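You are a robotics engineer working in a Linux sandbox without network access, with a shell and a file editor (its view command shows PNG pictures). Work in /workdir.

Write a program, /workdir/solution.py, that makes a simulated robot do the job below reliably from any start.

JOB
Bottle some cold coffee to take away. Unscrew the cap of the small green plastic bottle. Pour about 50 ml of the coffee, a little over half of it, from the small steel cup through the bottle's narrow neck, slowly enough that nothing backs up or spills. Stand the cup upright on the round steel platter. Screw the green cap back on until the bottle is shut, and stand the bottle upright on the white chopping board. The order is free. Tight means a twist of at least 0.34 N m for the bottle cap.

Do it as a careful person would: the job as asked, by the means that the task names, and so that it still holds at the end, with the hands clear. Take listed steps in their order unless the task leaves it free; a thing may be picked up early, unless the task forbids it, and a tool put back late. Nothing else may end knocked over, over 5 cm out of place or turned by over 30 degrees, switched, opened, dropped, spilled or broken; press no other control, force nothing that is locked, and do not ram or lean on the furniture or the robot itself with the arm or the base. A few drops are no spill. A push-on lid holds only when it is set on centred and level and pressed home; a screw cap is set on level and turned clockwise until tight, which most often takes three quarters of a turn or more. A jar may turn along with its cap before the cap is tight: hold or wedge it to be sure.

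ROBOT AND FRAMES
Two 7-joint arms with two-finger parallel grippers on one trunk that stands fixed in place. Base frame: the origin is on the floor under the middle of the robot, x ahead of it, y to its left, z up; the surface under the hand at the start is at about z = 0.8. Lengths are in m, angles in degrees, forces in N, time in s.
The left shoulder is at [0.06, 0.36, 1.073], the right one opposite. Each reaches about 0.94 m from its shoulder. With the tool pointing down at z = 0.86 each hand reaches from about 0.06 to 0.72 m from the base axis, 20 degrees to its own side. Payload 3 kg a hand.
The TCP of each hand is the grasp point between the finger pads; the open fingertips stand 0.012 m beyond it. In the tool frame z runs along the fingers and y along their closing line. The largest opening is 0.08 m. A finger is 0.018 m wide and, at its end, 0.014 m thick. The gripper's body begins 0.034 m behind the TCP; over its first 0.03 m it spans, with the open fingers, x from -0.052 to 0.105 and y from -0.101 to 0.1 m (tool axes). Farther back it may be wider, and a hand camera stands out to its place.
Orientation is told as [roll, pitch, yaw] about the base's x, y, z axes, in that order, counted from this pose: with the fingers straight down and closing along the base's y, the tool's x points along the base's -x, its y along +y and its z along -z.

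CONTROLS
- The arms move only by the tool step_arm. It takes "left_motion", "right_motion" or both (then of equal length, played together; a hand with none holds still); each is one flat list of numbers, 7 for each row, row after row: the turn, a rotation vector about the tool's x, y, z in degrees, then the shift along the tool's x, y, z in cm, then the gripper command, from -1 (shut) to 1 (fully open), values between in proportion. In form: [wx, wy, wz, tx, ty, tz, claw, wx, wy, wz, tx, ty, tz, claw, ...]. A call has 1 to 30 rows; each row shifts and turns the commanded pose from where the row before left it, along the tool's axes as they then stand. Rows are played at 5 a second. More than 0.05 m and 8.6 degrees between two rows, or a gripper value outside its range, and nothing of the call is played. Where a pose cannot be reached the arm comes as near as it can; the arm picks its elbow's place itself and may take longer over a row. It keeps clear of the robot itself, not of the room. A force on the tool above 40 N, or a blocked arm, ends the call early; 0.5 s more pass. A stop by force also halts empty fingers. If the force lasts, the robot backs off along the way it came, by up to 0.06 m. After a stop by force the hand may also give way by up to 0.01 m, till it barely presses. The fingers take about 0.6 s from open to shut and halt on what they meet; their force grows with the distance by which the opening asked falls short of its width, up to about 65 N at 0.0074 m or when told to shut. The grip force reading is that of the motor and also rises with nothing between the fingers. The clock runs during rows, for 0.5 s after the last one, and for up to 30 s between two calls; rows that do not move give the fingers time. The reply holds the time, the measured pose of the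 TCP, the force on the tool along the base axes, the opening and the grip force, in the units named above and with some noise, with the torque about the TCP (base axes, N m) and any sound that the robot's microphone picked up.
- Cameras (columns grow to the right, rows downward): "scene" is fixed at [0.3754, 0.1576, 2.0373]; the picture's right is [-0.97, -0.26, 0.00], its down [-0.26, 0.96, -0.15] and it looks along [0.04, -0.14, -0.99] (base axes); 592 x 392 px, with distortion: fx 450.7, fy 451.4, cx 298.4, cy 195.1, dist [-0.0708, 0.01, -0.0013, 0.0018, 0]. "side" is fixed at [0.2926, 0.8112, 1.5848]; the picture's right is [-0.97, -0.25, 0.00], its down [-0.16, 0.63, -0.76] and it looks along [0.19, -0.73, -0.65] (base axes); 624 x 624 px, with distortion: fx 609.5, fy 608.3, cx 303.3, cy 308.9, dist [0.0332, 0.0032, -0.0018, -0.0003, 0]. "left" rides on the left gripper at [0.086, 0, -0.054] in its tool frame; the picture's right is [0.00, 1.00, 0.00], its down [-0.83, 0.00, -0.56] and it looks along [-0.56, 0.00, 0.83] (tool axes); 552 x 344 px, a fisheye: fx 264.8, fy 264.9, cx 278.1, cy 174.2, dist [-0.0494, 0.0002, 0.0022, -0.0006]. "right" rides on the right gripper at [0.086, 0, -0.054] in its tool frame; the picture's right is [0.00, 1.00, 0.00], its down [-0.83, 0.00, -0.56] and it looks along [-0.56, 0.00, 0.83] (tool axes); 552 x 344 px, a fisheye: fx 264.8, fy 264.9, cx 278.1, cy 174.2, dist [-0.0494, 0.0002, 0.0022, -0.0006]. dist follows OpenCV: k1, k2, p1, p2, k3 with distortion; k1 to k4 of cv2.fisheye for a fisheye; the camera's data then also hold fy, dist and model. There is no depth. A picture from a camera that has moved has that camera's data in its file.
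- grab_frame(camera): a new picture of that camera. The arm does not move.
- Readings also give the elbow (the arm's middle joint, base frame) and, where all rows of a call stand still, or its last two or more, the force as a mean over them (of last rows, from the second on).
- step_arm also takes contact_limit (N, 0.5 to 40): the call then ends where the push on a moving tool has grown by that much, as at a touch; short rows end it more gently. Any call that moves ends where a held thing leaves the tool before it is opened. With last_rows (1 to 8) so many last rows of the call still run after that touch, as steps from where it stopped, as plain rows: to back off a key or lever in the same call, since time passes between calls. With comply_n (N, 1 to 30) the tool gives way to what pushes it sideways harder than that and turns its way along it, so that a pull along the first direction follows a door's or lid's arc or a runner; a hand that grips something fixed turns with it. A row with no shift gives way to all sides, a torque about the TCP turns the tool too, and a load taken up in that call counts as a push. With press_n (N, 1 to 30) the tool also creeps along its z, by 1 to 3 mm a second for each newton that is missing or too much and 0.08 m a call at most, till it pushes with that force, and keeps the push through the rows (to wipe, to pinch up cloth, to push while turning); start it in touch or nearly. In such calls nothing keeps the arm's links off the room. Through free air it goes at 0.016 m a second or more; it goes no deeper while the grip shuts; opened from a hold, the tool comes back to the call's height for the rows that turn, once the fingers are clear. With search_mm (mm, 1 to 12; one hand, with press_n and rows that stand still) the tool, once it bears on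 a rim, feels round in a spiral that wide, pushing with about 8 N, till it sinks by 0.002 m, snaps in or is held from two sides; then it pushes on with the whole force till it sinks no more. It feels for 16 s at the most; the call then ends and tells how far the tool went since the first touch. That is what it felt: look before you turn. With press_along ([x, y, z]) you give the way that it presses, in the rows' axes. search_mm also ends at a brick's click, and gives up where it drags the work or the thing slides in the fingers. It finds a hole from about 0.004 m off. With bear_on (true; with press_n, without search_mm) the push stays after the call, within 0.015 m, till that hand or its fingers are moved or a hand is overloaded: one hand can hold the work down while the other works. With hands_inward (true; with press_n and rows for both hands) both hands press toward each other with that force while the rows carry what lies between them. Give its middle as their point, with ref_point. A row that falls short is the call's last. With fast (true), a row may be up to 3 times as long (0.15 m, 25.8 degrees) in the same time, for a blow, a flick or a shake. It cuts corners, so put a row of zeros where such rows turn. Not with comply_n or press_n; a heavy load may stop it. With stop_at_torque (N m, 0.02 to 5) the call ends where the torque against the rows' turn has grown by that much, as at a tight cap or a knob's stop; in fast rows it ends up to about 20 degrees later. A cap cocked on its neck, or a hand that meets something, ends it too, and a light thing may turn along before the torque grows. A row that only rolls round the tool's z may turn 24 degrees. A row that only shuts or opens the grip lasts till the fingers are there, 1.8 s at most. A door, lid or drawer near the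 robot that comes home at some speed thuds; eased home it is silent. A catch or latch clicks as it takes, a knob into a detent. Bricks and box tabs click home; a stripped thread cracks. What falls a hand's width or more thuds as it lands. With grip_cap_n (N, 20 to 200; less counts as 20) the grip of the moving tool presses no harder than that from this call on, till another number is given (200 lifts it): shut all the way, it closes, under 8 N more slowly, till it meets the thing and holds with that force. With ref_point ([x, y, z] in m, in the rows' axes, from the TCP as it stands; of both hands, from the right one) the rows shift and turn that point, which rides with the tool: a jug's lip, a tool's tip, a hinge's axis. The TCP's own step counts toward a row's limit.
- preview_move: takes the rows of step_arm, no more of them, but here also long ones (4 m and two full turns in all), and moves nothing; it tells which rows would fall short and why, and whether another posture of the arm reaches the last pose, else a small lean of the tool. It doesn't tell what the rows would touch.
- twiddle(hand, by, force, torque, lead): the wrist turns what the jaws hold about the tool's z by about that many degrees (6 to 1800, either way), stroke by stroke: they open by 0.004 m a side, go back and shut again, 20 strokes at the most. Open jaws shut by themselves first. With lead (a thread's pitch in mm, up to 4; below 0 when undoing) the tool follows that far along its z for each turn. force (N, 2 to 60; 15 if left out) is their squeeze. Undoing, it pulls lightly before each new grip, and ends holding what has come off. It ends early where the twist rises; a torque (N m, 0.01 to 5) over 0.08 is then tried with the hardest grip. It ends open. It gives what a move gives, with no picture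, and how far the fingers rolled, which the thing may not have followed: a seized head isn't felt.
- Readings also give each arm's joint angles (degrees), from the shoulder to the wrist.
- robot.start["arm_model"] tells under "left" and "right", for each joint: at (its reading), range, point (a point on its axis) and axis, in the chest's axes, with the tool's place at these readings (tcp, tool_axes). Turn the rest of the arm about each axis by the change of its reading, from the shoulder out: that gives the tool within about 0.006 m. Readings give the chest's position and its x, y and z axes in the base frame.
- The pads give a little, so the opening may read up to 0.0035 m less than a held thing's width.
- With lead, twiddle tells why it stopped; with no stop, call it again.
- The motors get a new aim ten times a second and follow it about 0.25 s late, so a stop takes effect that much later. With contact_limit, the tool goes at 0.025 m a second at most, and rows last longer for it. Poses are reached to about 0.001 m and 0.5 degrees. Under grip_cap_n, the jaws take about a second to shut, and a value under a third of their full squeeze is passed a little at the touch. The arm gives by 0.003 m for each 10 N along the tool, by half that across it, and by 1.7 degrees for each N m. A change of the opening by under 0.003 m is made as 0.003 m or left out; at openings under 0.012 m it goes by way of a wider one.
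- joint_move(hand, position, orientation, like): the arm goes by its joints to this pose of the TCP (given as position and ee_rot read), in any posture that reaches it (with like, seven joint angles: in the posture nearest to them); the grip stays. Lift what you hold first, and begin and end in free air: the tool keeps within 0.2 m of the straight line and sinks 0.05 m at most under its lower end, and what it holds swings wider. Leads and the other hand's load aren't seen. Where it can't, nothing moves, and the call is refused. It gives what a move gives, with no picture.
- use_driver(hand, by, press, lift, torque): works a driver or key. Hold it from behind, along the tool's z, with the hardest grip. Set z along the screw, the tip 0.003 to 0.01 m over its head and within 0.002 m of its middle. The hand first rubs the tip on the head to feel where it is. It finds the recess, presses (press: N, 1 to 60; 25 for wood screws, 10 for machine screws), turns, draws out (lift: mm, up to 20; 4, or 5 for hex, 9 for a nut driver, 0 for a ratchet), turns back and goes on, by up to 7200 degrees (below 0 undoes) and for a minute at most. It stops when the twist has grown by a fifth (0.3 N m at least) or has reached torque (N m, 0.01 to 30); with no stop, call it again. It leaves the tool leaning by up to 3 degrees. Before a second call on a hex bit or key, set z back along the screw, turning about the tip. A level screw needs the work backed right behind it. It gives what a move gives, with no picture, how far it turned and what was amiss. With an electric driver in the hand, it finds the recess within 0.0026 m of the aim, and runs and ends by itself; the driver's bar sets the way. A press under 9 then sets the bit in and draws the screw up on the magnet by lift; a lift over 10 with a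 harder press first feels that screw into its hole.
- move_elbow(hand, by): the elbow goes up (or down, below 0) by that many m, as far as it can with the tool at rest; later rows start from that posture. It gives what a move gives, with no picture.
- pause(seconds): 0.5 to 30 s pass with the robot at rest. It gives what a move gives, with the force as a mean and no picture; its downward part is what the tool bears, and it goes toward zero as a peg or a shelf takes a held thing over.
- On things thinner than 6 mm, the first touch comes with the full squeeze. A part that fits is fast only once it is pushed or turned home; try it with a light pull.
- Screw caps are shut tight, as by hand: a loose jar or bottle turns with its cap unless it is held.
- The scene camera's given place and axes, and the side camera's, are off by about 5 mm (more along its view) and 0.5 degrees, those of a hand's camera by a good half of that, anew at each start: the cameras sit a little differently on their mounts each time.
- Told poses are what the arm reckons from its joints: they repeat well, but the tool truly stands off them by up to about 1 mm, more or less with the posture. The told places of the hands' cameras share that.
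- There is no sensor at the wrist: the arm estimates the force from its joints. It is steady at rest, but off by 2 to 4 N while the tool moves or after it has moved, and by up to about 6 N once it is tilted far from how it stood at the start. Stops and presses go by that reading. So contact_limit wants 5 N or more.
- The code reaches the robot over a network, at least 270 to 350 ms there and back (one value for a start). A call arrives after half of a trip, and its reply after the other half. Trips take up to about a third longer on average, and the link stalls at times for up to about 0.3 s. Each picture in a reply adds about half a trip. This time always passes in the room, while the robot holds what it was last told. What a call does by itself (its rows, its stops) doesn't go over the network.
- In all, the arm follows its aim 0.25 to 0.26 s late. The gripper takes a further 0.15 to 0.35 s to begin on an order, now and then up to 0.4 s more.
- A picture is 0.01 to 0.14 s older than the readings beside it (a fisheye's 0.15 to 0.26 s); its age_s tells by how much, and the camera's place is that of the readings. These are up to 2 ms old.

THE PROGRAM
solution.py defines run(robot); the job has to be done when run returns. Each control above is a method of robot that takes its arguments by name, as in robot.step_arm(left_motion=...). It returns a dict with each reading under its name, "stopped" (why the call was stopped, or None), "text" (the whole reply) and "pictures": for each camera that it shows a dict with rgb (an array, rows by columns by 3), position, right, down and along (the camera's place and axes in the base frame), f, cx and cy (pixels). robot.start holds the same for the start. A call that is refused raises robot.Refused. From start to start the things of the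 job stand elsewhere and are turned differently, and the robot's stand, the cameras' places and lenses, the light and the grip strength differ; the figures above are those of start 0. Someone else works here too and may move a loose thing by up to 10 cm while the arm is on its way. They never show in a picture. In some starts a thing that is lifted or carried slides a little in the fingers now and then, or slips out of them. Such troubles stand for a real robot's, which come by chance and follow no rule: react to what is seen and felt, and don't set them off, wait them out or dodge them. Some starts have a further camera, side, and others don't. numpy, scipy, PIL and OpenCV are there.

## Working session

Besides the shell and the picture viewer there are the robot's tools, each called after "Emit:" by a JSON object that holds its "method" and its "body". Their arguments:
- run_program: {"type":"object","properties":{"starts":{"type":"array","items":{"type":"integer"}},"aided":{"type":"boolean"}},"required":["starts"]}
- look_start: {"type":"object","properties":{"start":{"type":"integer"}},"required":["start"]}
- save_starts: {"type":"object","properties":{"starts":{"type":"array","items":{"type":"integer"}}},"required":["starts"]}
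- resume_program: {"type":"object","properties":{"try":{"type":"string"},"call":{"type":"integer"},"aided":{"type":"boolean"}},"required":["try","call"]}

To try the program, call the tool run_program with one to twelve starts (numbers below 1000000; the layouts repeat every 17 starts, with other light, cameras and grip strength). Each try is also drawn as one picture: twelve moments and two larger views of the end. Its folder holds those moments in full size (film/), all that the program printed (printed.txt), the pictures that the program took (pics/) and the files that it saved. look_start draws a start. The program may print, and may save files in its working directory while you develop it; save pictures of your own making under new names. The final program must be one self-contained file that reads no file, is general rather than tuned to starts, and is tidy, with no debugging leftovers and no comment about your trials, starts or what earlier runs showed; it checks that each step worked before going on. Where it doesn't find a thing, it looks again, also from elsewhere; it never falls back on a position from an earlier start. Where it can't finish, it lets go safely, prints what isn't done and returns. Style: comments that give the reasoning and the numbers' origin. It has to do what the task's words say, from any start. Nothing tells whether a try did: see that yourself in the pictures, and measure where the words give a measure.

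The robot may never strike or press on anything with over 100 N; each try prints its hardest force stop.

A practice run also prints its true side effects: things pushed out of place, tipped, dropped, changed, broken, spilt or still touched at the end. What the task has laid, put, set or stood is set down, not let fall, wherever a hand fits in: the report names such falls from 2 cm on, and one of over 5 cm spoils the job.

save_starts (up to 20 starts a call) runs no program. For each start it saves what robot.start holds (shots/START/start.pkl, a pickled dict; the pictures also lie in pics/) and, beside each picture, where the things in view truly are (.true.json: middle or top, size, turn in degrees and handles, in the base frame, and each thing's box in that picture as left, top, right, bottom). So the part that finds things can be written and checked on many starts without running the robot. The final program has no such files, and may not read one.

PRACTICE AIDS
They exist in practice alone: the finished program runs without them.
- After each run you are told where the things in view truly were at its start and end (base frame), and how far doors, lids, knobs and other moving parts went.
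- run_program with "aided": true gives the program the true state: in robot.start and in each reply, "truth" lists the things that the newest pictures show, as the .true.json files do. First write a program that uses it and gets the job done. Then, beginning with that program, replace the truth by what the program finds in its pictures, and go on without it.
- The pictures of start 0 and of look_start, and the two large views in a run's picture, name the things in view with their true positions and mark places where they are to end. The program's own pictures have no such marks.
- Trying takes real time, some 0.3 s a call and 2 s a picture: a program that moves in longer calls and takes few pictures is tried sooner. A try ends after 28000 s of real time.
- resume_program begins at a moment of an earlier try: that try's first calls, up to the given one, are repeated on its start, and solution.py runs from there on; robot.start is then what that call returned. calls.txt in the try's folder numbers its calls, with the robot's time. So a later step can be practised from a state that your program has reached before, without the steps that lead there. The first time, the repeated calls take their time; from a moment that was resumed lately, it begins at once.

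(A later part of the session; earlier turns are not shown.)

Emit:
{"method": "run_program", "body": {"starts": [200,201,202,203,204,205,206,207,208,209]}}

```text
start 200: the program ran to its end; ended at 295 s after 169 calls; force stops 0; side effects: none; picture: runs/047_start200/film.png
truly, at the start (base frame, m): lime juice bottle middle [0.414, 0.27, 0.871], turned 9.0 degrees; steel cup middle [0.509, 0.328, 0.838], turned 96.0 degrees; platter top [0.44, 0.701, 0.804], turned -85.0 degrees; white chopping board top [0.442, -0.319, 0.814], turned -174.0 degrees; bottle cap middle [0.414, 0.27, 0.938], turned 9.0 degrees; slice of bread middle [0.717, -0.187, 1.004]; slice of bread middle [0.719, -0.186, 0.991]; left press lid middle [0.817, -0.134, 1.051], turned to 17.5 degrees (shut 0.0, open 42.0); slice of bread middle [0.719, -0.187, 0.979]
truly, at the end (base frame, m): lime juice bottle middle [0.438, -0.316, 0.885], turned -146.0 degrees; steel cup middle [0.445, 0.699, 0.842], turned 143.0 degrees; platter top [0.44, 0.701, 0.804], turned -85.0 degrees; white chopping board top [0.442, -0.319, 0.814], turned -174.0 degrees; bottle cap middle [0.438, -0.316, 0.952], turned -51.0 degrees; salt pot cap middle [0.495, -0.481, 0.965], turned -174.0 degrees; drip tray middle [0.628, -0.254, 0.915], turned 180.0 degrees; salt pot middle [0.495, -0.481, 0.887], turned -174.0 degrees; chopping board middle [0.446, -0.357, 0.807], turned -174.0 degrees; right press dial middle [0.61, -0.415, 0.864], turned to 0.0 degrees (shut 0.0, open 240.0); left press dial middle [0.611, -0.15, 0.864], turned to 0.0 degrees (shut 0.0, open 240.0); slice of bread middle [0.717, -0.187, 1.004]; slice of bread middle [0.719, -0.186, 0.991]; slice of bread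 middle [0.719, -0.187, 0.979]; slice of bread middle [0.719, -0.187, 0.966]; right press lid middle [0.82, -0.378, 1.058], turned to 20.5 degrees (shut 0.0, open 42.0)
truly, parts that move: left press lid turns from 0 (shut) to 42 (open) degrees: 17.5 at the start, 17.5 to 17.5 on the way, 17.5 at the end; right press dial turns from 0 (shut) to 240 (open) degrees: 0 at the start, 0 to 0 on the way, 0 at the end; right press lid turns from 0 (shut) to 42 (open) degrees: 20.5 at the start, 20.5 to 20.5 on the way, 20.5 at the end; left press dial turns from 0 (shut) to 240 (open) degrees: 0 at the start, 0 to 0 on the way, 0 at the end; right counter drawer slides from 0 (shut) to 380 (open) mm: 0 at the start, 0 to 0 on the way, 0 at the end; left counter drawer slides from 0 (shut) to 380 (open) mm: 0 at the start, 0 to 0 on the way, 0 at the end
Poured about 50 ml.
Shut the cap with about 0.6 N m.
Done.

start 201: the program ran to its end; ended at 266 s after 154 calls; force stops 0; side effects: none; picture: runs/047_start201/film.png
truly, at the start (base frame, m): lime juice bottle middle [0.404, -0.02, 0.871], turned 39.0 degrees; steel cup middle [0.491, 0.152, 0.838], turned -83.0 degrees; platter top [0.386, 0.48, 0.804], turned 171.0 degrees; white chopping board top [0.408, -0.451, 0.814], turned 172.0 degrees; lid middle [0.9, 0.3, 1.067], turned -85.0 degrees; slice of bread middle [0.667, -0.387, 1.004]; left press lid middle [0.767, -0.334, 1.051], turned to 17.5 degrees (shut 0.0, open 42.0); slice of bread middle [0.669, -0.386, 0.991]; slice of bread middle [0.669, -0.387, 0.979]; spice jar middle [0.85, 0.225, 1.5], turned -92.0 degrees; spice jar middle [0.85, 0.3, 1.5], turned -86.0 degrees; slice of bread middle [0.669, -0.387, 0.966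]; spice jar middle [0.85, 0.15, 1.5], turned -98.0 degrees; spice jar middle [0.85, 0.375, 1.5], turned -80.0 degrees; bottle cap middle [0.404, -0.02, 0.938], turned 39.0 degrees; tomato ketchup bottle flip lid middle [0.9, 0.05, 1.0], turned to -0.0 degrees (shut 0.0, open 150.0)
truly, at the end (base frame, m): lime juice bottle middle [0.412, -0.443, 0.885], turned -92.0 degrees; steel cup middle [0.392, 0.48, 0.842], turned -36.0 degrees; platter top [0.386, 0.48, 0.804], turned 171.0 degrees; white chopping board top [0.408, -0.451, 0.814], turned 172.0 degrees; bottle cap middle [0.412, -0.443, 0.952], turned 8.0 degrees; salt pot cap middle [0.42, -0.62, 0.965], turned 172.0 degrees; drip tray middle [0.578, -0.454, 0.915], turned 180.0 degrees; salt pot middle [0.42, -0.62, 0.887], turned 172.0 degrees; chopping board middle [0.403, -0.488, 0.807], turned 172.0 degrees; left press dial middle [0.56, -0.35, 0.864], turned to 0.0 degrees (shut 0.0, open 240.0); slice of bread middle [0.667, -0.387, 1.004]; slice of bread middle [0.669, -0.386, 0.991]; slice of bread middle [0.669, -0.387, 0.979]; slice of bread middle [0.669, -0.387, 0.966]; right press dial middle [0.56, -0.615, 0.864], turned to 0.0 degrees (shut 0.0, open 240.0); left press lid middle [0.767, -0.334, 1.051], turned to 17.5 degrees (shut 0.0, open 42.0)
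truly, parts that move: left press lid turns from 0 (shut) to 42 (open) degrees: 17.5 at the start, 17.5 to 17.5 on the way, 17.5 at the end; tomato ketchup bottle flip lid turns from 0 (shut) to 150 (open) degrees: -0 at the start, -0 to -0 on the way, -0 at the end; left press dial turns from 0 (shut) to 240 (open) degrees: 0 at the start, 0 to 0 on the way, 0 at the end; right press lid turns from 0 (shut) to 42 (open) degrees: 20.5 at the start, 20.5 to 20.5 on the way, 20.5 at the end; right counter drawer slides from 0 (shut) to 380 (open) mm: 0 at the start, 0 to 0 on the way, 0 at the end; right press dial turns from 0 (shut) to 240 (open) degrees: 0 at the start, 0 to 0 on the way, 0 at the end; left counter drawer slides from 0 (shut) to 380 (open) mm: 0 at the start, 0 to 0 on the way, 0 at the end
Poured about 50 ml.
Shut the cap with about 0.4 N m.
Done.

start 202: the program ran to its end; ended at 283 s after 155 calls; force stops 0; side effects: none; picture: runs/047_start202/film.png
truly, at the start (base frame, m): lime juice bottle middle [0.543, -0.031, 0.871], turned 75.0 degrees; steel cup middle [0.521, 0.251, 0.838], turned -46.0 degrees; platter top [0.455, 0.604, 0.804], turned 0.0 degrees; white chopping board top [0.445, -0.424, 0.814], turned -174.0 degrees; bottle cap middle [0.543, -0.031, 0.938], turned 75.0 degrees; slice of bread middle [0.717, -0.286, 1.004]; slice of bread middle [0.719, -0.286, 0.991]; slice of bread middle [0.719, -0.287, 0.979]; left press lid middle [0.817, -0.233, 1.051], turned to 17.5 degrees (shut 0.0, open 42.0); slice of bread middle [0.719, -0.286, 0.966]; spice jar middle [0.9, 0.325, 1.5], turned -92.0 degrees; spice jar middle [0.9, 0.25, 1.5], turned -98.0 degrees; left press dial middle [0.611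, -0.25, 0.864], turned to 0.0 degrees (shut 0.0, open 240.0)
truly, at the end (base frame, m): lime juice bottle middle [0.44, -0.413, 0.885], turned -37.0 degrees; steel cup middle [0.461, 0.604, 0.842], turned -6.0 degrees; platter top [0.455, 0.604, 0.804], turned 0.0 degrees; white chopping board top [0.445, -0.424, 0.814], turned -174.0 degrees; bottle cap middle [0.44, -0.413, 0.952], turned 58.0 degrees; salt pot cap middle [0.498, -0.586, 0.965], turned -174.0 degrees; drip tray middle [0.628, -0.354, 0.915], turned -180.0 degrees; salt pot middle [0.498, -0.586, 0.887], turned -174.0 degrees; chopping board middle [0.449, -0.462, 0.807], turned -174.0 degrees; right press dial middle [0.611, -0.515, 0.864], turned to 0.0 degrees (shut 0.0, open 240.0); left press dial middle [0.611, -0.25, 0.864], turned to 0.0 degrees (shut 0.0, open 240.0); slice of bread middle [0.717, -0.286, 1.004]; slice of bread middle [0.719, -0.286, 0.991]; slice of bread middle [0.719, -0.287, 0.979]; slice of bread middle [0.719, -0.286, 0.966]; slice of bread middle [0.661, 0.022, 0.81]
truly, parts that move: left press lid turns from 0 (shut) to 42 (open) degrees: 17.5 at the start, 17.5 to 17.5 on the way, 17.5 at the end; left press dial turns from 0 (shut) to 240 (open) degrees: 0 at the start, 0 to 0 on the way, 0 at the end; right press dial turns from 0 (shut) to 240 (open) degrees: 0 at the start, 0 to 0 on the way, 0 at the end; right press lid turns from 0 (shut) to 42 (open) degrees: 20.5 at the start, 20.5 to 20.5 on the way, 20.5 at the end; right counter drawer slides from 0 (shut) to 380 (open) mm: 0 at the start, 0 to 0 on the way, 0 at the end; left counter drawer slides from 0 (shut) to 380 (open) mm: 0 at the start, 0 to 0 on the way, 0 at the end
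Poured about 50 ml.
Shut the cap with about 0.6 N m.
Done.

start 203: the program ran to its end; ended at 281 s after 155 calls; force stops 0; side effects: none; picture: runs/047_start203/film.png
truly, at the start (base frame, m): lime juice bottle middle [0.583, -0.044, 0.871], turned -176.0 degrees; steel cup middle [0.55, 0.215, 0.838], turned 45.0 degrees; platter top [0.465, 0.565, 0.804], turned 88.0 degrees; white chopping board top [0.513, -0.5, 0.814], turned -180.0 degrees; slice of bread middle [0.767, -0.336, 1.004]; slice of bread middle [0.769, -0.336, 0.991]; left press lid middle [0.867, -0.283, 1.051], turned to 17.5 degrees (shut 0.0, open 42.0); slice of bread middle [0.769, -0.337, 0.979]; slice of bread middle [0.769, -0.336, 0.966]; bottle cap middle [0.583, -0.044, 0.938], turned -176.0 degrees; left press dial middle [0.661, -0.3, 0.864], turned to 0.0 degrees (shut 0.0, open 240.0); drip tray middle [0.678, -0.404, 0.915], turned -180.0 degrees; right press lid middle [0.87, -0.527, 1.058], turned to 20.5 degrees (shut 0.0, open 42.0); slice of bread middle [0.711, -0.028, 0.81]; lid middle [1.0, 0.35, 1.067], turned -85.0 degrees; slice of bread middle [0.826, -0.028, 0.81]
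truly, at the end (base frame, m): lime juice bottle middle [0.508, -0.491, 0.885], turned 74.0 degrees; steel cup middle [0.468, 0.563, 0.842], turned 88.0 degrees; platter top [0.465, 0.565, 0.804], turned 88.0 degrees; white chopping board top [0.513, -0.5, 0.814], turned 180.0 degrees; bottle cap middle [0.508, -0.491, 0.952], turned 166.0 degrees; salt pot cap middle [0.549, -0.666, 0.965], turned 180.0 degrees; drip tray middle [0.678, -0.404, 0.915], turned -180.0 degrees; salt pot middle [0.549, -0.666, 0.887], turned 180.0 degrees; chopping board middle [0.513, -0.538, 0.807], turned 180.0 degrees; right press dial middle [0.661, -0.565, 0.864], turned to 0.0 degrees (shut 0.0, open 240.0); slice of bread middle [0.767, -0.336, 1.004]; slice of bread middle [0.769, -0.336, 0.991]; left press dial middle [0.661, -0.3, 0.864], turned to 0.0 degrees (shut 0.0, open 240.0); slice of bread middle [0.769, -0.337, 0.979]; slice of bread middle [0.769, -0.336, 0.966]; slice of bread middle [0.711, -0.028, 0.81]
truly, parts that move: left press lid turns from 0 (shut) to 42 (open) degrees: 17.5 at the start, 17.5 to 17.5 on the way, 17.5 at the end; left press dial turns from 0 (shut) to 240 (open) degrees: 0 at the start, 0 to 0 on the way, 0 at the end; right press lid turns from 0 (shut) to 42 (open) degrees: 20.5 at the start, 20.5 to 20.5 on the way, 20.5 at the end; right press dial turns from 0 (shut) to 240 (open) degrees: 0 at the start, 0 to 0 on the way, 0 at the end; right counter drawer slides from 0 (shut) to 380 (open) mm: 0 at the start, 0 to 0 on the way, 0 at the end; left counter drawer slides from 0 (shut) to 380 (open) mm: 0 at the start, 0 to 0 on the way, 0 at the end
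Poured about 48 ml.
Shut the cap with about 0.6 N m.
Done.

start 204: the program ran to its end; ended at 326 s after 185 calls; force stops 0; side effects: none; picture: runs/047_start204/film.png
truly, at the start (base frame, m): lime juice bottle middle [0.523, -0.014, 0.871], turned -157.0 degrees; steel cup middle [0.478, 0.149, 0.838], turned -26.0 degrees; platter top [0.507, 0.396, 0.804], turned 95.0 degrees; white chopping board top [0.553, -0.357, 0.814], turned -173.0 degrees; slice of bread middle [0.767, -0.387, 1.004]; slice of bread middle [0.769, -0.386, 0.991]; bottle cap middle [0.523, -0.014, 0.938], turned -157.0 degrees; slice of bread middle [0.769, -0.387, 0.979]; left press lid middle [0.867, -0.334, 1.051], turned to 17.5 degrees (shut 0.0, open 42.0); slice of bread middle [0.769, -0.387, 0.966]; salt pot cap middle [0.61, -0.517, 0.965], turned -173.0 degrees; left press dial middle [0.66, -0.35, 0.864], turned to 0.0 degrees (shut 0.0, open 240.0); drip tray middle [0.678, -0.454, 0.915], turned 180.0 degrees; steel platter middle [0.507, 0.396, 0.811], turned 95.0 degrees
truly, at the end (base frame, m): lime juice bottle middle [0.552, -0.351, 0.885], turned 112.0 degrees; steel cup middle [0.509, 0.396, 0.842], turned 8.0 degrees; platter top [0.507, 0.396, 0.804], turned 95.0 degrees; white chopping board top [0.553, -0.357, 0.814], turned -173.0 degrees; bottle cap middle [0.552, -0.351, 0.952], turned -148.0 degrees; salt pot cap middle [0.61, -0.517, 0.965], turned -173.0 degrees; drip tray middle [0.678, -0.454, 0.915], turned 180.0 degrees; left press dial middle [0.66, -0.35, 0.864], turned to 0.0 degrees (shut 0.0, open 240.0); slice of bread middle [0.767, -0.387, 1.004]; slice of bread middle [0.769, -0.386, 0.991]; slice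 of bread middle [0.769, -0.387, 0.979]; slice of bread middle [0.769, -0.387, 0.966]; salt pot middle [0.61, -0.517, 0.887], turned -173.0 degrees; chopping board middle [0.558, -0.394, 0.807], turned -173.0 degrees; left press lid middle [0.867, -0.334, 1.051], turned to 17.5 degrees (shut 0.0, open 42.0); right press dial middle [0.66, -0.615, 0.864], turned to 0.0 degrees (shut 0.0, open 240.0)
truly, parts that move: left press lid turns from 0 (shut) to 42 (open) degrees: 17.5 at the start, 17.5 to 17.5 on the way, 17.5 at the end; left press dial turns from 0 (shut) to 240 (open) degrees: 0 at the start, 0 to 0 on the way, 0 at the end; right counter drawer slides from 0 (shut) to 380 (open) mm: 0 at the start, 0 to 0 on the way, 0 at the end; right press dial turns from 0 (shut) to 240 (open) degrees: 0 at the start, 0 to 0 on the way, 0 at the end; left counter drawer slides from 0 (shut) to 380 (open) mm: 0 at the start, 0 to 0 on the way, 0 at the end
Poured about 51 ml.
Shut the cap with about 0.5 N m.
Trying to stand the bottle on the board: the right arm stopped: stopped in row 1 (right hand): the held thing left the tool; the commanded pose is now the measured one
Trying to stand the bottle on the board: the right arm stopped: stopped in row 5 (right hand): the held thing left the tool; the commanded pose is now the measured one
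Done.

start 205: the program ran to its end; ended at 282 s after 155 calls; force stops 0; side effects: none; picture: runs/047_start205/film.png
truly, at the start (base frame, m): lime juice bottle middle [0.485, -0.077, 0.871], turned 23.0 degrees; steel cup middle [0.499, 0.177, 0.838], turned 53.0 degrees; platter top [0.43, 0.587, 0.804], turned -88.0 degrees; white chopping board top [0.472, -0.4, 0.814], turned -171.0 degrees; slice of bread middle [0.717, -0.337, 1.004]; left press lid middle [0.817, -0.284, 1.051], turned to 17.5 degrees (shut 0.0, open 42.0); slice of bread middle [0.719, -0.336, 0.991]; slice of bread middle [0.719, -0.337, 0.979]; slice of bread middle [0.719, -0.337, 0.966]; drip tray middle [0.628, -0.404, 0.915], turned 180.0 degrees; bottle cap middle [0.485, -0.077, 0.938], turned 23.0 degrees; left press dial middle [0.61, -0.3, 0.864], turned to 0.0 degrees (shut 0.0, open 240.0); right press lid middle [0.82, -0.528, 1.058], turned to 20.5 degrees (shut 0.0, open 42.0); salt pot cap middle [0.533, -0.558, 0.965], turned -171.0 degrees; sandwich press plug middle [1.032, -0.06, 1.16], turned -90.0 degrees
truly, at the end (base frame, m): lime juice bottle middle [0.47, -0.396, 0.885], turned -93.0 degrees; steel cup middle [0.433, 0.584, 0.842], turned 106.0 degrees; platter top [0.43, 0.587, 0.804], turned -88.0 degrees; white chopping board top [0.472, -0.4, 0.814], turned -171.0 degrees; bottle cap middle [0.47, -0.396, 0.952], turned 2.0 degrees; salt pot cap middle [0.533, -0.558, 0.965], turned -171.0 degrees; drip tray middle [0.628, -0.404, 0.915], turned 180.0 degrees; salt pot middle [0.533, -0.558, 0.887], turned -171.0 degrees; chopping board middle [0.478, -0.437, 0.807], turned -171.0 degrees; left press dial middle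 [0.61, -0.3, 0.864], turned to 0.0 degrees (shut 0.0, open 240.0); slice of bread middle [0.717, -0.337, 1.004]; slice of bread middle [0.719, -0.336, 0.991]; slice of bread middle [0.719, -0.337, 0.979]; slice of bread middle [0.719, -0.337, 0.966]; right press dial middle [0.61, -0.565, 0.864], turned to 0.0 degrees (shut 0.0, open 240.0); left press lid middle [0.817, -0.284, 1.051], turned to 17.5 degrees (shut 0.0, open 42.0)
truly, parts that move: left press lid turns from 0 (shut) to 42 (open) degrees: 17.5 at the start, 17.5 to 17.5 on the way, 17.5 at the end; left press dial turns from 0 (shut) to 240 (open) degrees: 0 at the start, 0 to 0 on the way, 0 at the end; right press lid turns from 0 (shut) to 42 (open) degrees: 20.5 at the start, 20.5 to 20.5 on the way, 20.5 at the end; right press dial turns from 0 (shut) to 240 (open) degrees: 0 at the start, 0 to 0 on the way, 0 at the end; right counter drawer slides from 0 (shut) to 380 (open) mm: 0 at the start, 0 to 0 on the way, 0 at the end; left counter drawer slides from 0 (shut) to 380 (open) mm: 0 at the start, 0 to 0 on the way, 0 at the end
Poured about 51 ml.
Shut the cap with about 0.6 N m.
Done.

start 206: the program ran to its end; ended at 292 s after 156 calls; force stops 0; side effects: none; picture: runs/047_start206/film.png
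truly, at the start (base frame, m): lime juice bottle middle [0.48, 0.055, 0.871], turned -165.0 degrees; steel cup middle [0.508, 0.239, 0.838], turned -52.0 degrees; platter top [0.429, 0.614, 0.804], turned 0.0 degrees; white chopping board top [0.479, -0.404, 0.814], turned -7.0 degrees; slice of bread middle [0.717, -0.287, 1.004]; salt pot cap middle [0.464, -0.235, 0.965], turned -7.0 degrees; left press lid middle [0.817, -0.234, 1.051], turned to 17.5 degrees (shut 0.0, open 42.0); slice of bread middle [0.719, -0.286, 0.991]; slice of bread middle [0.719, -0.287, 0.979]; slice of bread middle [0.719, -0.287, 0.966]; bottle cap middle [0.48, 0.055, 0.938], turned -165.0 degrees; left press dial middle [0.611, -0.25, 0.864], turned to 0.0 degrees (shut 0.0, open 240.0); salt pot middle [0.464, -0.235, 0.887], turned -7.0 degrees; drip tray middle [0.628, -0.354, 0.915], turned 180.0 degrees; slice of tomato middle [0.645, 0.49, 0.808], turned 180.0 degrees; lid middle [0.95, 0.4, 1.067], turned -85.0 degrees
truly, at the end (base frame, m): lime juice bottle middle [0.474, -0.413, 0.885], turned 70.0 degrees; steel cup middle [0.435, 0.612, 0.842], turned -3.0 degrees; platter top [0.429, 0.614, 0.804], turned 0.0 degrees; white chopping board top [0.479, -0.404, 0.814], turned -7.0 degrees; bottle cap middle [0.474, -0.413, 0.952], turned 163.0 degrees; salt pot cap middle [0.464, -0.235, 0.965], turned -7.0 degrees; drip tray middle [0.628, -0.354, 0.915], turned 180.0 degrees; salt pot middle [0.464, -0.235, 0.887], turned -7.0 degrees; chopping board middle [0.484, -0.366, 0.807], turned -7.0 degrees; right press dial middle [0.61, -0.515, 0.864], turned to 0.0 degrees (shut 0.0, open 240.0); slice of bread middle [0.717, -0.287, 1.004]; slice of bread middle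 [0.719, -0.286, 0.991]; slice of bread middle [0.719, -0.287, 0.979]; left press dial middle [0.611, -0.25, 0.864], turned to 0.0 degrees (shut 0.0, open 240.0); slice of bread middle [0.719, -0.287, 0.966]; right press lid middle [0.82, -0.478, 1.058], turned to 20.5 degrees (shut 0.0, open 42.0)
truly, parts that move: left press lid turns from 0 (shut) to 42 (open) degrees: 17.5 at the start, 17.5 to 17.5 on the way, 17.5 at the end; left press dial turns from 0 (shut) to 240 (open) degrees: 0 at the start, 0 to 0 on the way, 0 at the end; right press dial turns from 0 (shut) to 240 (open) degrees: 0 at the start, 0 to 0 on the way, 0 at the end; right press lid turns from 0 (shut) to 42 (open) degrees: 20.5 at the start, 20.5 to 20.5 on the way, 20.5 at the end; right counter drawer slides from 0 (shut) to 380 (open) mm: 0 at the start, 0 to 0 on the way, 0 at the end; left counter drawer slides from 0 (shut) to 380 (open) mm: 0 at the start, 0 to 0 on the way, 0 at the end
Poured about 50 ml.
Shut the cap with about 0.7 N m.
Done.

start 207: the program ran to its end; ended at 278 s after 154 calls; force stops 0; side effects: none; picture: runs/047_start207/film.png
truly, at the start (base frame, m): lime juice bottle middle [0.436, -0.1, 0.871], turned 58.0 degrees; steel cup middle [0.419, 0.153, 0.838], turned -167.0 degrees; platter top [0.4, 0.416, 0.804], turned -97.0 degrees; white chopping board top [0.413, -0.55, 0.814], turned -180.0 degrees; slice of bread middle [0.667, -0.386, 1.004]; slice of bread middle [0.669, -0.386, 0.991]; slice of bread middle [0.669, -0.387, 0.979]; slice of bread middle [0.669, -0.386, 0.966]; left press lid middle [0.767, -0.333, 1.051], turned to 17.5 degrees (shut 0.0, open 42.0); drip tray middle [0.578, -0.454, 0.915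], turned -180.0 degrees; left press dial middle [0.561, -0.35, 0.864], turned to 0.0 degrees (shut 0.0, open 240.0); bottle cap middle [0.436, -0.1, 0.938], turned 58.0 degrees; right press lid middle [0.77, -0.577, 1.058], turned to 20.5 degrees (shut 0.0, open 42.0); slice of bread middle [0.611, 0.037, 0.81]; right press dial middle [0.561, -0.615, 0.864], turned to 0.0 degrees (shut 0.0, open 240.0); slice of cheese middle [0.65, 0.225, 0.811]
truly, at the end (base frame, m): lime juice bottle middle [0.412, -0.532, 0.885], turned -54.0 degrees; steel cup middle [0.403, 0.415, 0.842], turned -129.0 degrees; platter top [0.4, 0.416, 0.804], turned -97.0 degrees; white chopping board top [0.413, -0.55, 0.814], turned -180.0 degrees; bottle cap middle [0.412, -0.532, 0.952], turned 35.0 degrees; salt pot cap middle [0.449, -0.716, 0.965], turned -180.0 degrees; drip tray middle [0.578, -0.454, 0.915], turned -180.0 degrees; salt pot middle [0.449, -0.716, 0.887], turned -180.0 degrees; chopping board middle [0.413, -0.588, 0.807], turned -180.0 degrees; right press dial middle [0.561, -0.615, 0.864], turned to 0.0 degrees (shut 0.0, open 240.0); slice of bread middle [0.667, -0.386, 1.004]; slice of bread middle [0.669, -0.386, 0.991]; left press dial middle [0.561, -0.35, 0.864], turned to 0.0 degrees (shut 0.0, open 240.0); slice of bread middle [0.669, -0.387, 0.979]; slice of bread middle [0.669, -0.386, 0.966]; right press lid middle [0.77, -0.577, 1.058], turned to 20.5 degrees (shut 0.0, open 42.0)
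truly, parts that move: left press lid turns from 0 (shut) to 42 (open) degrees: 17.5 at the start, 17.5 to 17.5 on the way, 17.5 at the end; left press dial turns from 0 (shut) to 240 (open) degrees: 0 at the start, 0 to 0 on the way, 0 at the end; right press lid turns from 0 (shut) to 42 (open) degrees: 20.5 at the start, 20.5 to 20.5 on the way, 20.5 at the end; right press dial turns from 0 (shut) to 240 (open) degrees: 0 at the start, 0 to 0 on the way, 0 at the end; right counter drawer slides from 0 (shut) to 380 (open) mm: 0 at the start, 0 to 0 on the way, 0 at the end; left counter drawer slides from 0 (shut) to 380 (open) mm: 0 at the start, 0 to 0 on the way, 0 at the end
Poured about 53 ml.
Shut the cap with about 0.7 N m.
Done.

start 208: the program ran to its end; ended at 296 s after 162 calls; force stops 0; side effects: none; picture: runs/047_start208/film.png
truly, at the start (base frame, m): lime juice bottle middle [0.312, 0.01, 0.871], turned -164.0 degrees; steel cup middle [0.347, 0.272, 0.838], turned 12.0 degrees; platter top [0.32, 0.624, 0.804], turned -87.0 degrees; white chopping board top [0.363, -0.45, 0.814], turned 180.0 degrees; left press lid middle [0.717, -0.234, 1.051], turned to 17.5 degrees (shut 0.0, open 42.0); lid middle [0.85, 0.4, 1.067], turned -85.0 degrees; slice of bread middle [0.617, -0.287, 1.004]; slice of bread middle [0.619, -0.286, 0.991]; slice of bread middle [0.619, -0.287, 0.979]; sandwich press plug middle [0.932, -0.01, 1.16], turned -90.0 degrees; slice of bread middle [0.619, -0.287, 0.966]; bottle cap middle [0.312, 0.01, 0.938], turned -164.0 degrees; sunflower oil bottle middle [0.85, 0.4, 0.936], turned -85.0 degrees; tomato ketchup bottle flip lid middle [0.85, 0.15, 1.0], turned to -0.0 degrees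 (shut 0.0, open 150.0); lid middle [0.85, 0.27, 0.921], turned -100.0 degrees; slice of cheese middle [0.6, 0.325, 0.811]
truly, at the end (base frame, m): lime juice bottle middle [0.36, -0.444, 0.885], turned 58.0 degrees; steel cup middle [0.321, 0.624, 0.842], turned 83.0 degrees; platter top [0.32, 0.624, 0.804], turned -87.0 degrees; white chopping board top [0.363, -0.45, 0.814], turned 180.0 degrees; bottle cap middle [0.36, -0.444, 0.952], turned 140.0 degrees; salt pot cap middle [0.399, -0.616, 0.965], turned 180.0 degrees; drip tray middle [0.528, -0.354, 0.915], turned 180.0 degrees; salt pot middle [0.399, -0.616, 0.887], turned 180.0 degrees; chopping board middle [0.363, -0.488, 0.807], turned 180.0 degrees; right press dial middle [0.51, -0.515, 0.864], turned to 0.0 degrees (shut 0.0, open 240.0); slice of bread middle [0.617, -0.287, 1.004]; slice of bread middle [0.619, -0.286, 0.991]; left press dial middle [0.511, -0.25, 0.864], turned to 0.0 degrees (shut 0.0, open 240.0); slice of bread middle [0.619, -0.287, 0.979]; slice of bread middle [0.619, -0.287, 0.966]; right press lid middle [0.72, -0.478, 1.058], turned to 20.5 degrees (shut 0.0, open 42.0)
truly, parts that move: left press lid turns from 0 (shut) to 42 (open) degrees: 17.5 at the start, 17.5 to 17.5 on the way, 17.5 at the end; tomato ketchup bottle flip lid turns from 0 (shut) to 150 (open) degrees: -0 at the start, -0 to -0 on the way, -0 at the end; right press lid turns from 0 (shut) to 42 (open) degrees: 20.5 at the start, 20.5 to 20.5 on the way, 20.5 at the end; right press dial turns from 0 (shut) to 240 (open) degrees: 0 at the start, 0 to 0 on the way, 0 at the end; left press dial turns from 0 (shut) to 240 (open) degrees: 0 at the start, 0 to 0 on the way, 0 at the end;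 right counter drawer slides from 0 (shut) to 380 (open) mm: 0 at the start, 0 to 0 on the way, 0 at the end; left counter drawer slides from 0 (shut) to 380 (open) mm: 0 at the start, 0 to 0 on the way, 0 at the end
Poured about 51 ml.
Shut the cap with about 0.7 N m.
Done.

start 209: the program ran to its end; ended at 289 s after 160 calls; force stops 0; side effects: none; picture: runs/047_start209/film.png
truly, at the start (base frame, m): lime juice bottle middle [0.337, 0.117, 0.871], turned -150.0 degrees; steel cup middle [0.441, 0.238, 0.838], turned -38.0 degrees; platter top [0.356, 0.5, 0.804], turned -89.0 degrees; white chopping board top [0.363, -0.45, 0.814], turned 180.0 degrees; left press lid middle [0.717, -0.234, 1.051], turned to 17.5 degrees (shut 0.0, open 42.0); slice of bread middle [0.617, -0.287, 1.004]; slice of bread middle [0.619, -0.286, 0.991]; slice of bread middle [0.619, -0.287, 0.979]; sandwich press plug middle [0.932, -0.01, 1.16], turned -90.0 degrees; slice of bread middle [0.619, -0.287, 0.966]; bottle cap middle [0.337, 0.117, 0.938], turned -150.0 degrees; tomato ketchup bottle flip lid middle [0.85, 0.15, 1.0], turned to -0.0 degrees (shut 0.0, open 150.0); slice of bread middle [0.561, 0.022, 0.81]; slice of bread middle [0.676, 0.021, 0.81]; left press dial middle [0.511, -0.25, 0.864], turned to 0.0 degrees (shut 0.0, open 240.0); bread tray middle [0.62, 0.08, 0.807], turned 180.0 degrees
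truly, at the end (base frame, m): lime juice bottle middle [0.365, -0.445, 0.885], turned 72.0 degrees; steel cup middle [0.357, 0.499, 0.842], turned -4.0 degrees; platter top [0.356, 0.5, 0.804], turned -89.0 degrees; white chopping board top [0.363, -0.45, 0.814], turned 180.0 degrees; bottle cap middle [0.365, -0.445, 0.952], turned 167.0 degrees; salt pot cap middle [0.399, -0.616, 0.965], turned 180.0 degrees; drip tray middle [0.528, -0.354, 0.915], turned 180.0 degrees; salt pot middle [0.399, -0.616, 0.887], turned 180.0 degrees; right press dial middle [0.51, -0.515, 0.864], turned to 0.0 degrees (shut 0.0, open 240.0); chopping board middle [0.363, -0.488, 0.807], turned 180.0 degrees; slice of bread middle [0.617, -0.287, 1.004]; slice of bread middle [0.619, -0.286, 0.991]; slice of bread middle [0.619, -0.287, 0.979]; left press dial middle [0.511, -0.25, 0.864], turned to 0.0 degrees (shut 0.0, open 240.0); slice of bread middle [0.619, -0.287, 0.966]; right press lid middle [0.72, -0.478, 1.058], turned to 20.5 degrees (shut 0.0, open 42.0)
truly, parts that move: left press lid turns from 0 (shut) to 42 (open) degrees: 17.5 at the start, 17.5 to 17.5 on the way, 17.5 at the end; tomato ketchup bottle flip lid turns from 0 (shut) to 150 (open) degrees: -0 at the start, -0 to -0 on the way, -0 at the end; left press dial turns from 0 (shut) to 240 (open) degrees: 0 at the start, 0 to 0 on the way, 0 at the end; right press lid turns from 0 (shut) to 42 (open) degrees: 20.5 at the start, 20.5 to 20.5 on the way, 20.5 at the end; right press dial turns from 0 (shut) to 240 (open) degrees: 0 at the start, 0 to 0 on the way, 0 at the end; right counter drawer slides from 0 (shut) to 380 (open) mm: 0 at the start, 0 to 0 on the way, 0 at the end; left counter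 drawer slides from 0 (shut) to 380 (open) mm: 0 at the start, 0 to 0 on the way, 0 at the end
Poured about 50 ml.
Shut the cap with about 0.6 N m.
Done.
```

View /workdir/runs/047_start204/film.png

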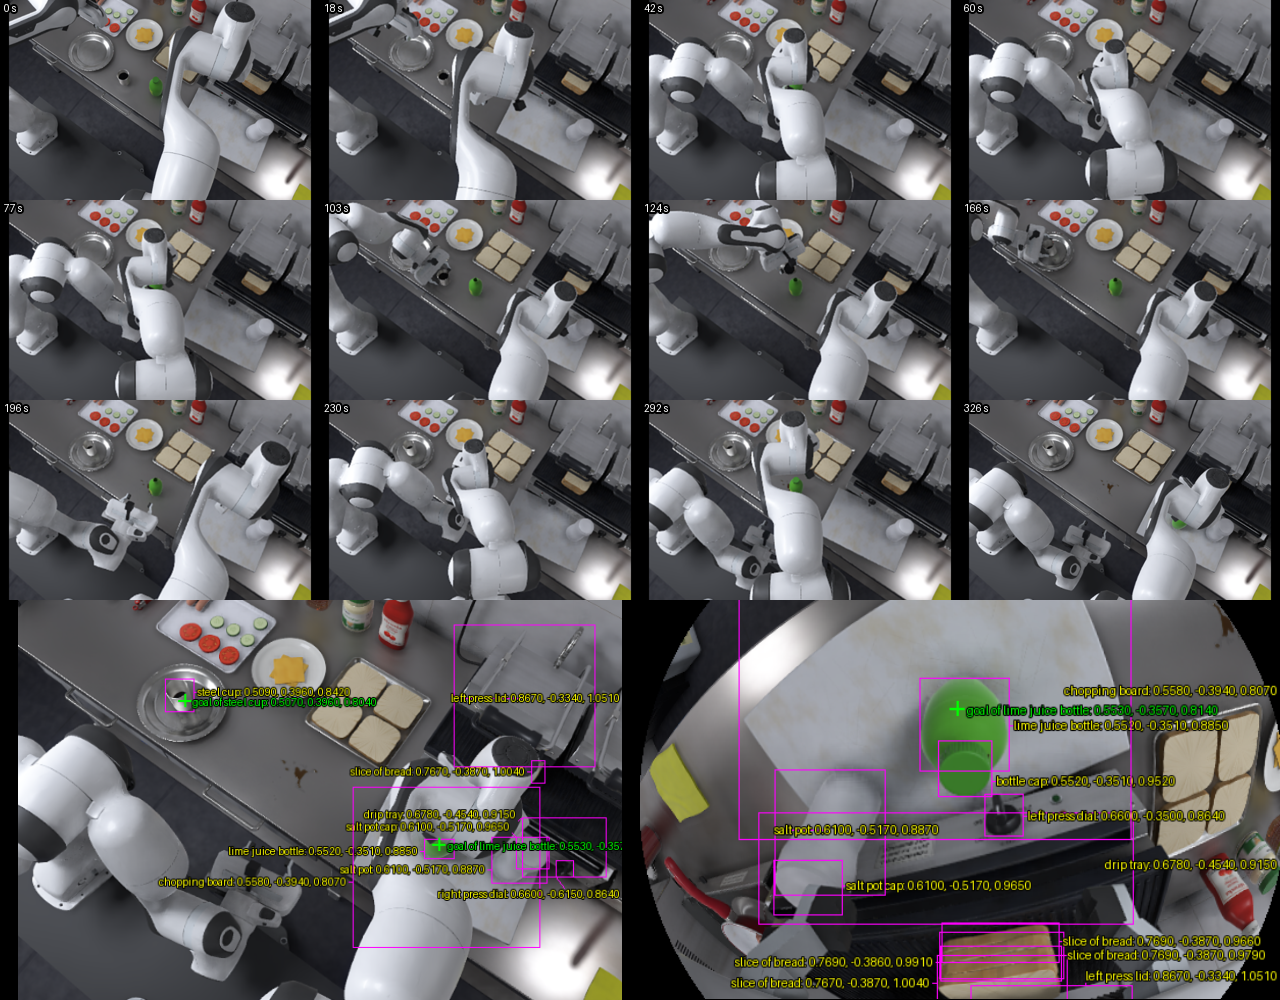

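View /workdir/runs/047_start201/film.png

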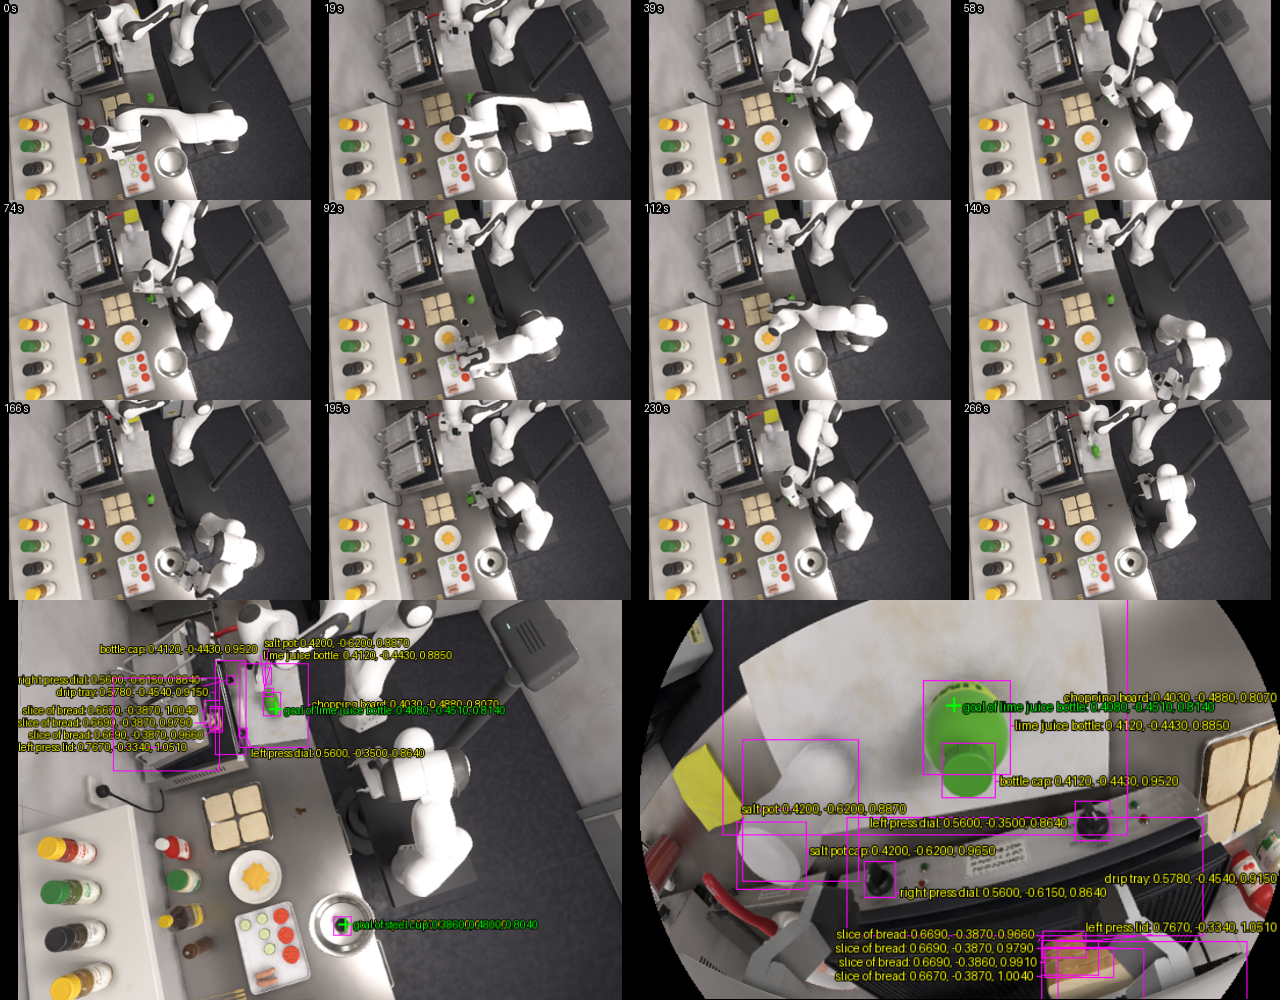

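```bash
cd /workdir && ls runs/047_start204 runs/047_start204/film && ls runs/047_start204/pics | wc -l && tail -50 runs/047_start204/calls.txt | cut -c1-170
```

```text
runs/047_start204:
calls.txt
film
film.png
pics
printed.txt
solution.py

runs/047_start204/film:
00_0s.png
01_18s.png
02_42s.png
03_60s.png
04_77s.png
05_103s.png
06_124s.png
07_166s.png
08_196s.png
09_230s.png
10_292s.png
11_326s.png
84
136 246.8 s step_arm
137 248.5 s step_arm
138 249.9 s step_arm
139 251.7 s step_arm
140 253.4 s step_arm
141 254.8 s step_arm
142 256.7 s step_arm
143 258.2 s step_arm
144 261.5 s step_arm
145 263.3 s step_arm
146 264.2 s step_arm
147 266.0 s step_arm
148 267.8 s step_arm
149 269.2 s pause
150 269.5 s grab_frame
151 271.6 s step_arm
152 273.5 s step_arm
153 274.8 s pause
154 275.1 s grab_frame
155 277.4 s step_arm
156 278.7 s step_arm
157 280.0 s pause
158 280.3 s grab_frame
159 282.6 s step_arm
160 285.1 s step_arm
161 286.8 s step_arm
162 288.7 s step_arm
163 290.5 s step_arm
164 291.8 s pause
165 292.2 s grab_frame
166 294.6 s step_arm
167 296.4 s step_arm
168 297.8 s pause
169 298.1 s grab_frame
170 300.4 s step_arm
171 301.7 s step_arm
172 303.0 s pause
173 303.4 s grab_frame
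174 305.7 s step_arm
175 308.3 s step_arm
176 310.1 s step_arm
177 313.8 s step_arm
178 315.0 s step_arm
179 317.4 s step_arm
180 318.6 s step_arm
181 320.1 s step_arm
182 321.7 s step_arm
183 323.6 s step_arm
184 324.9 s pause
185 325.2 s grab_frame
```

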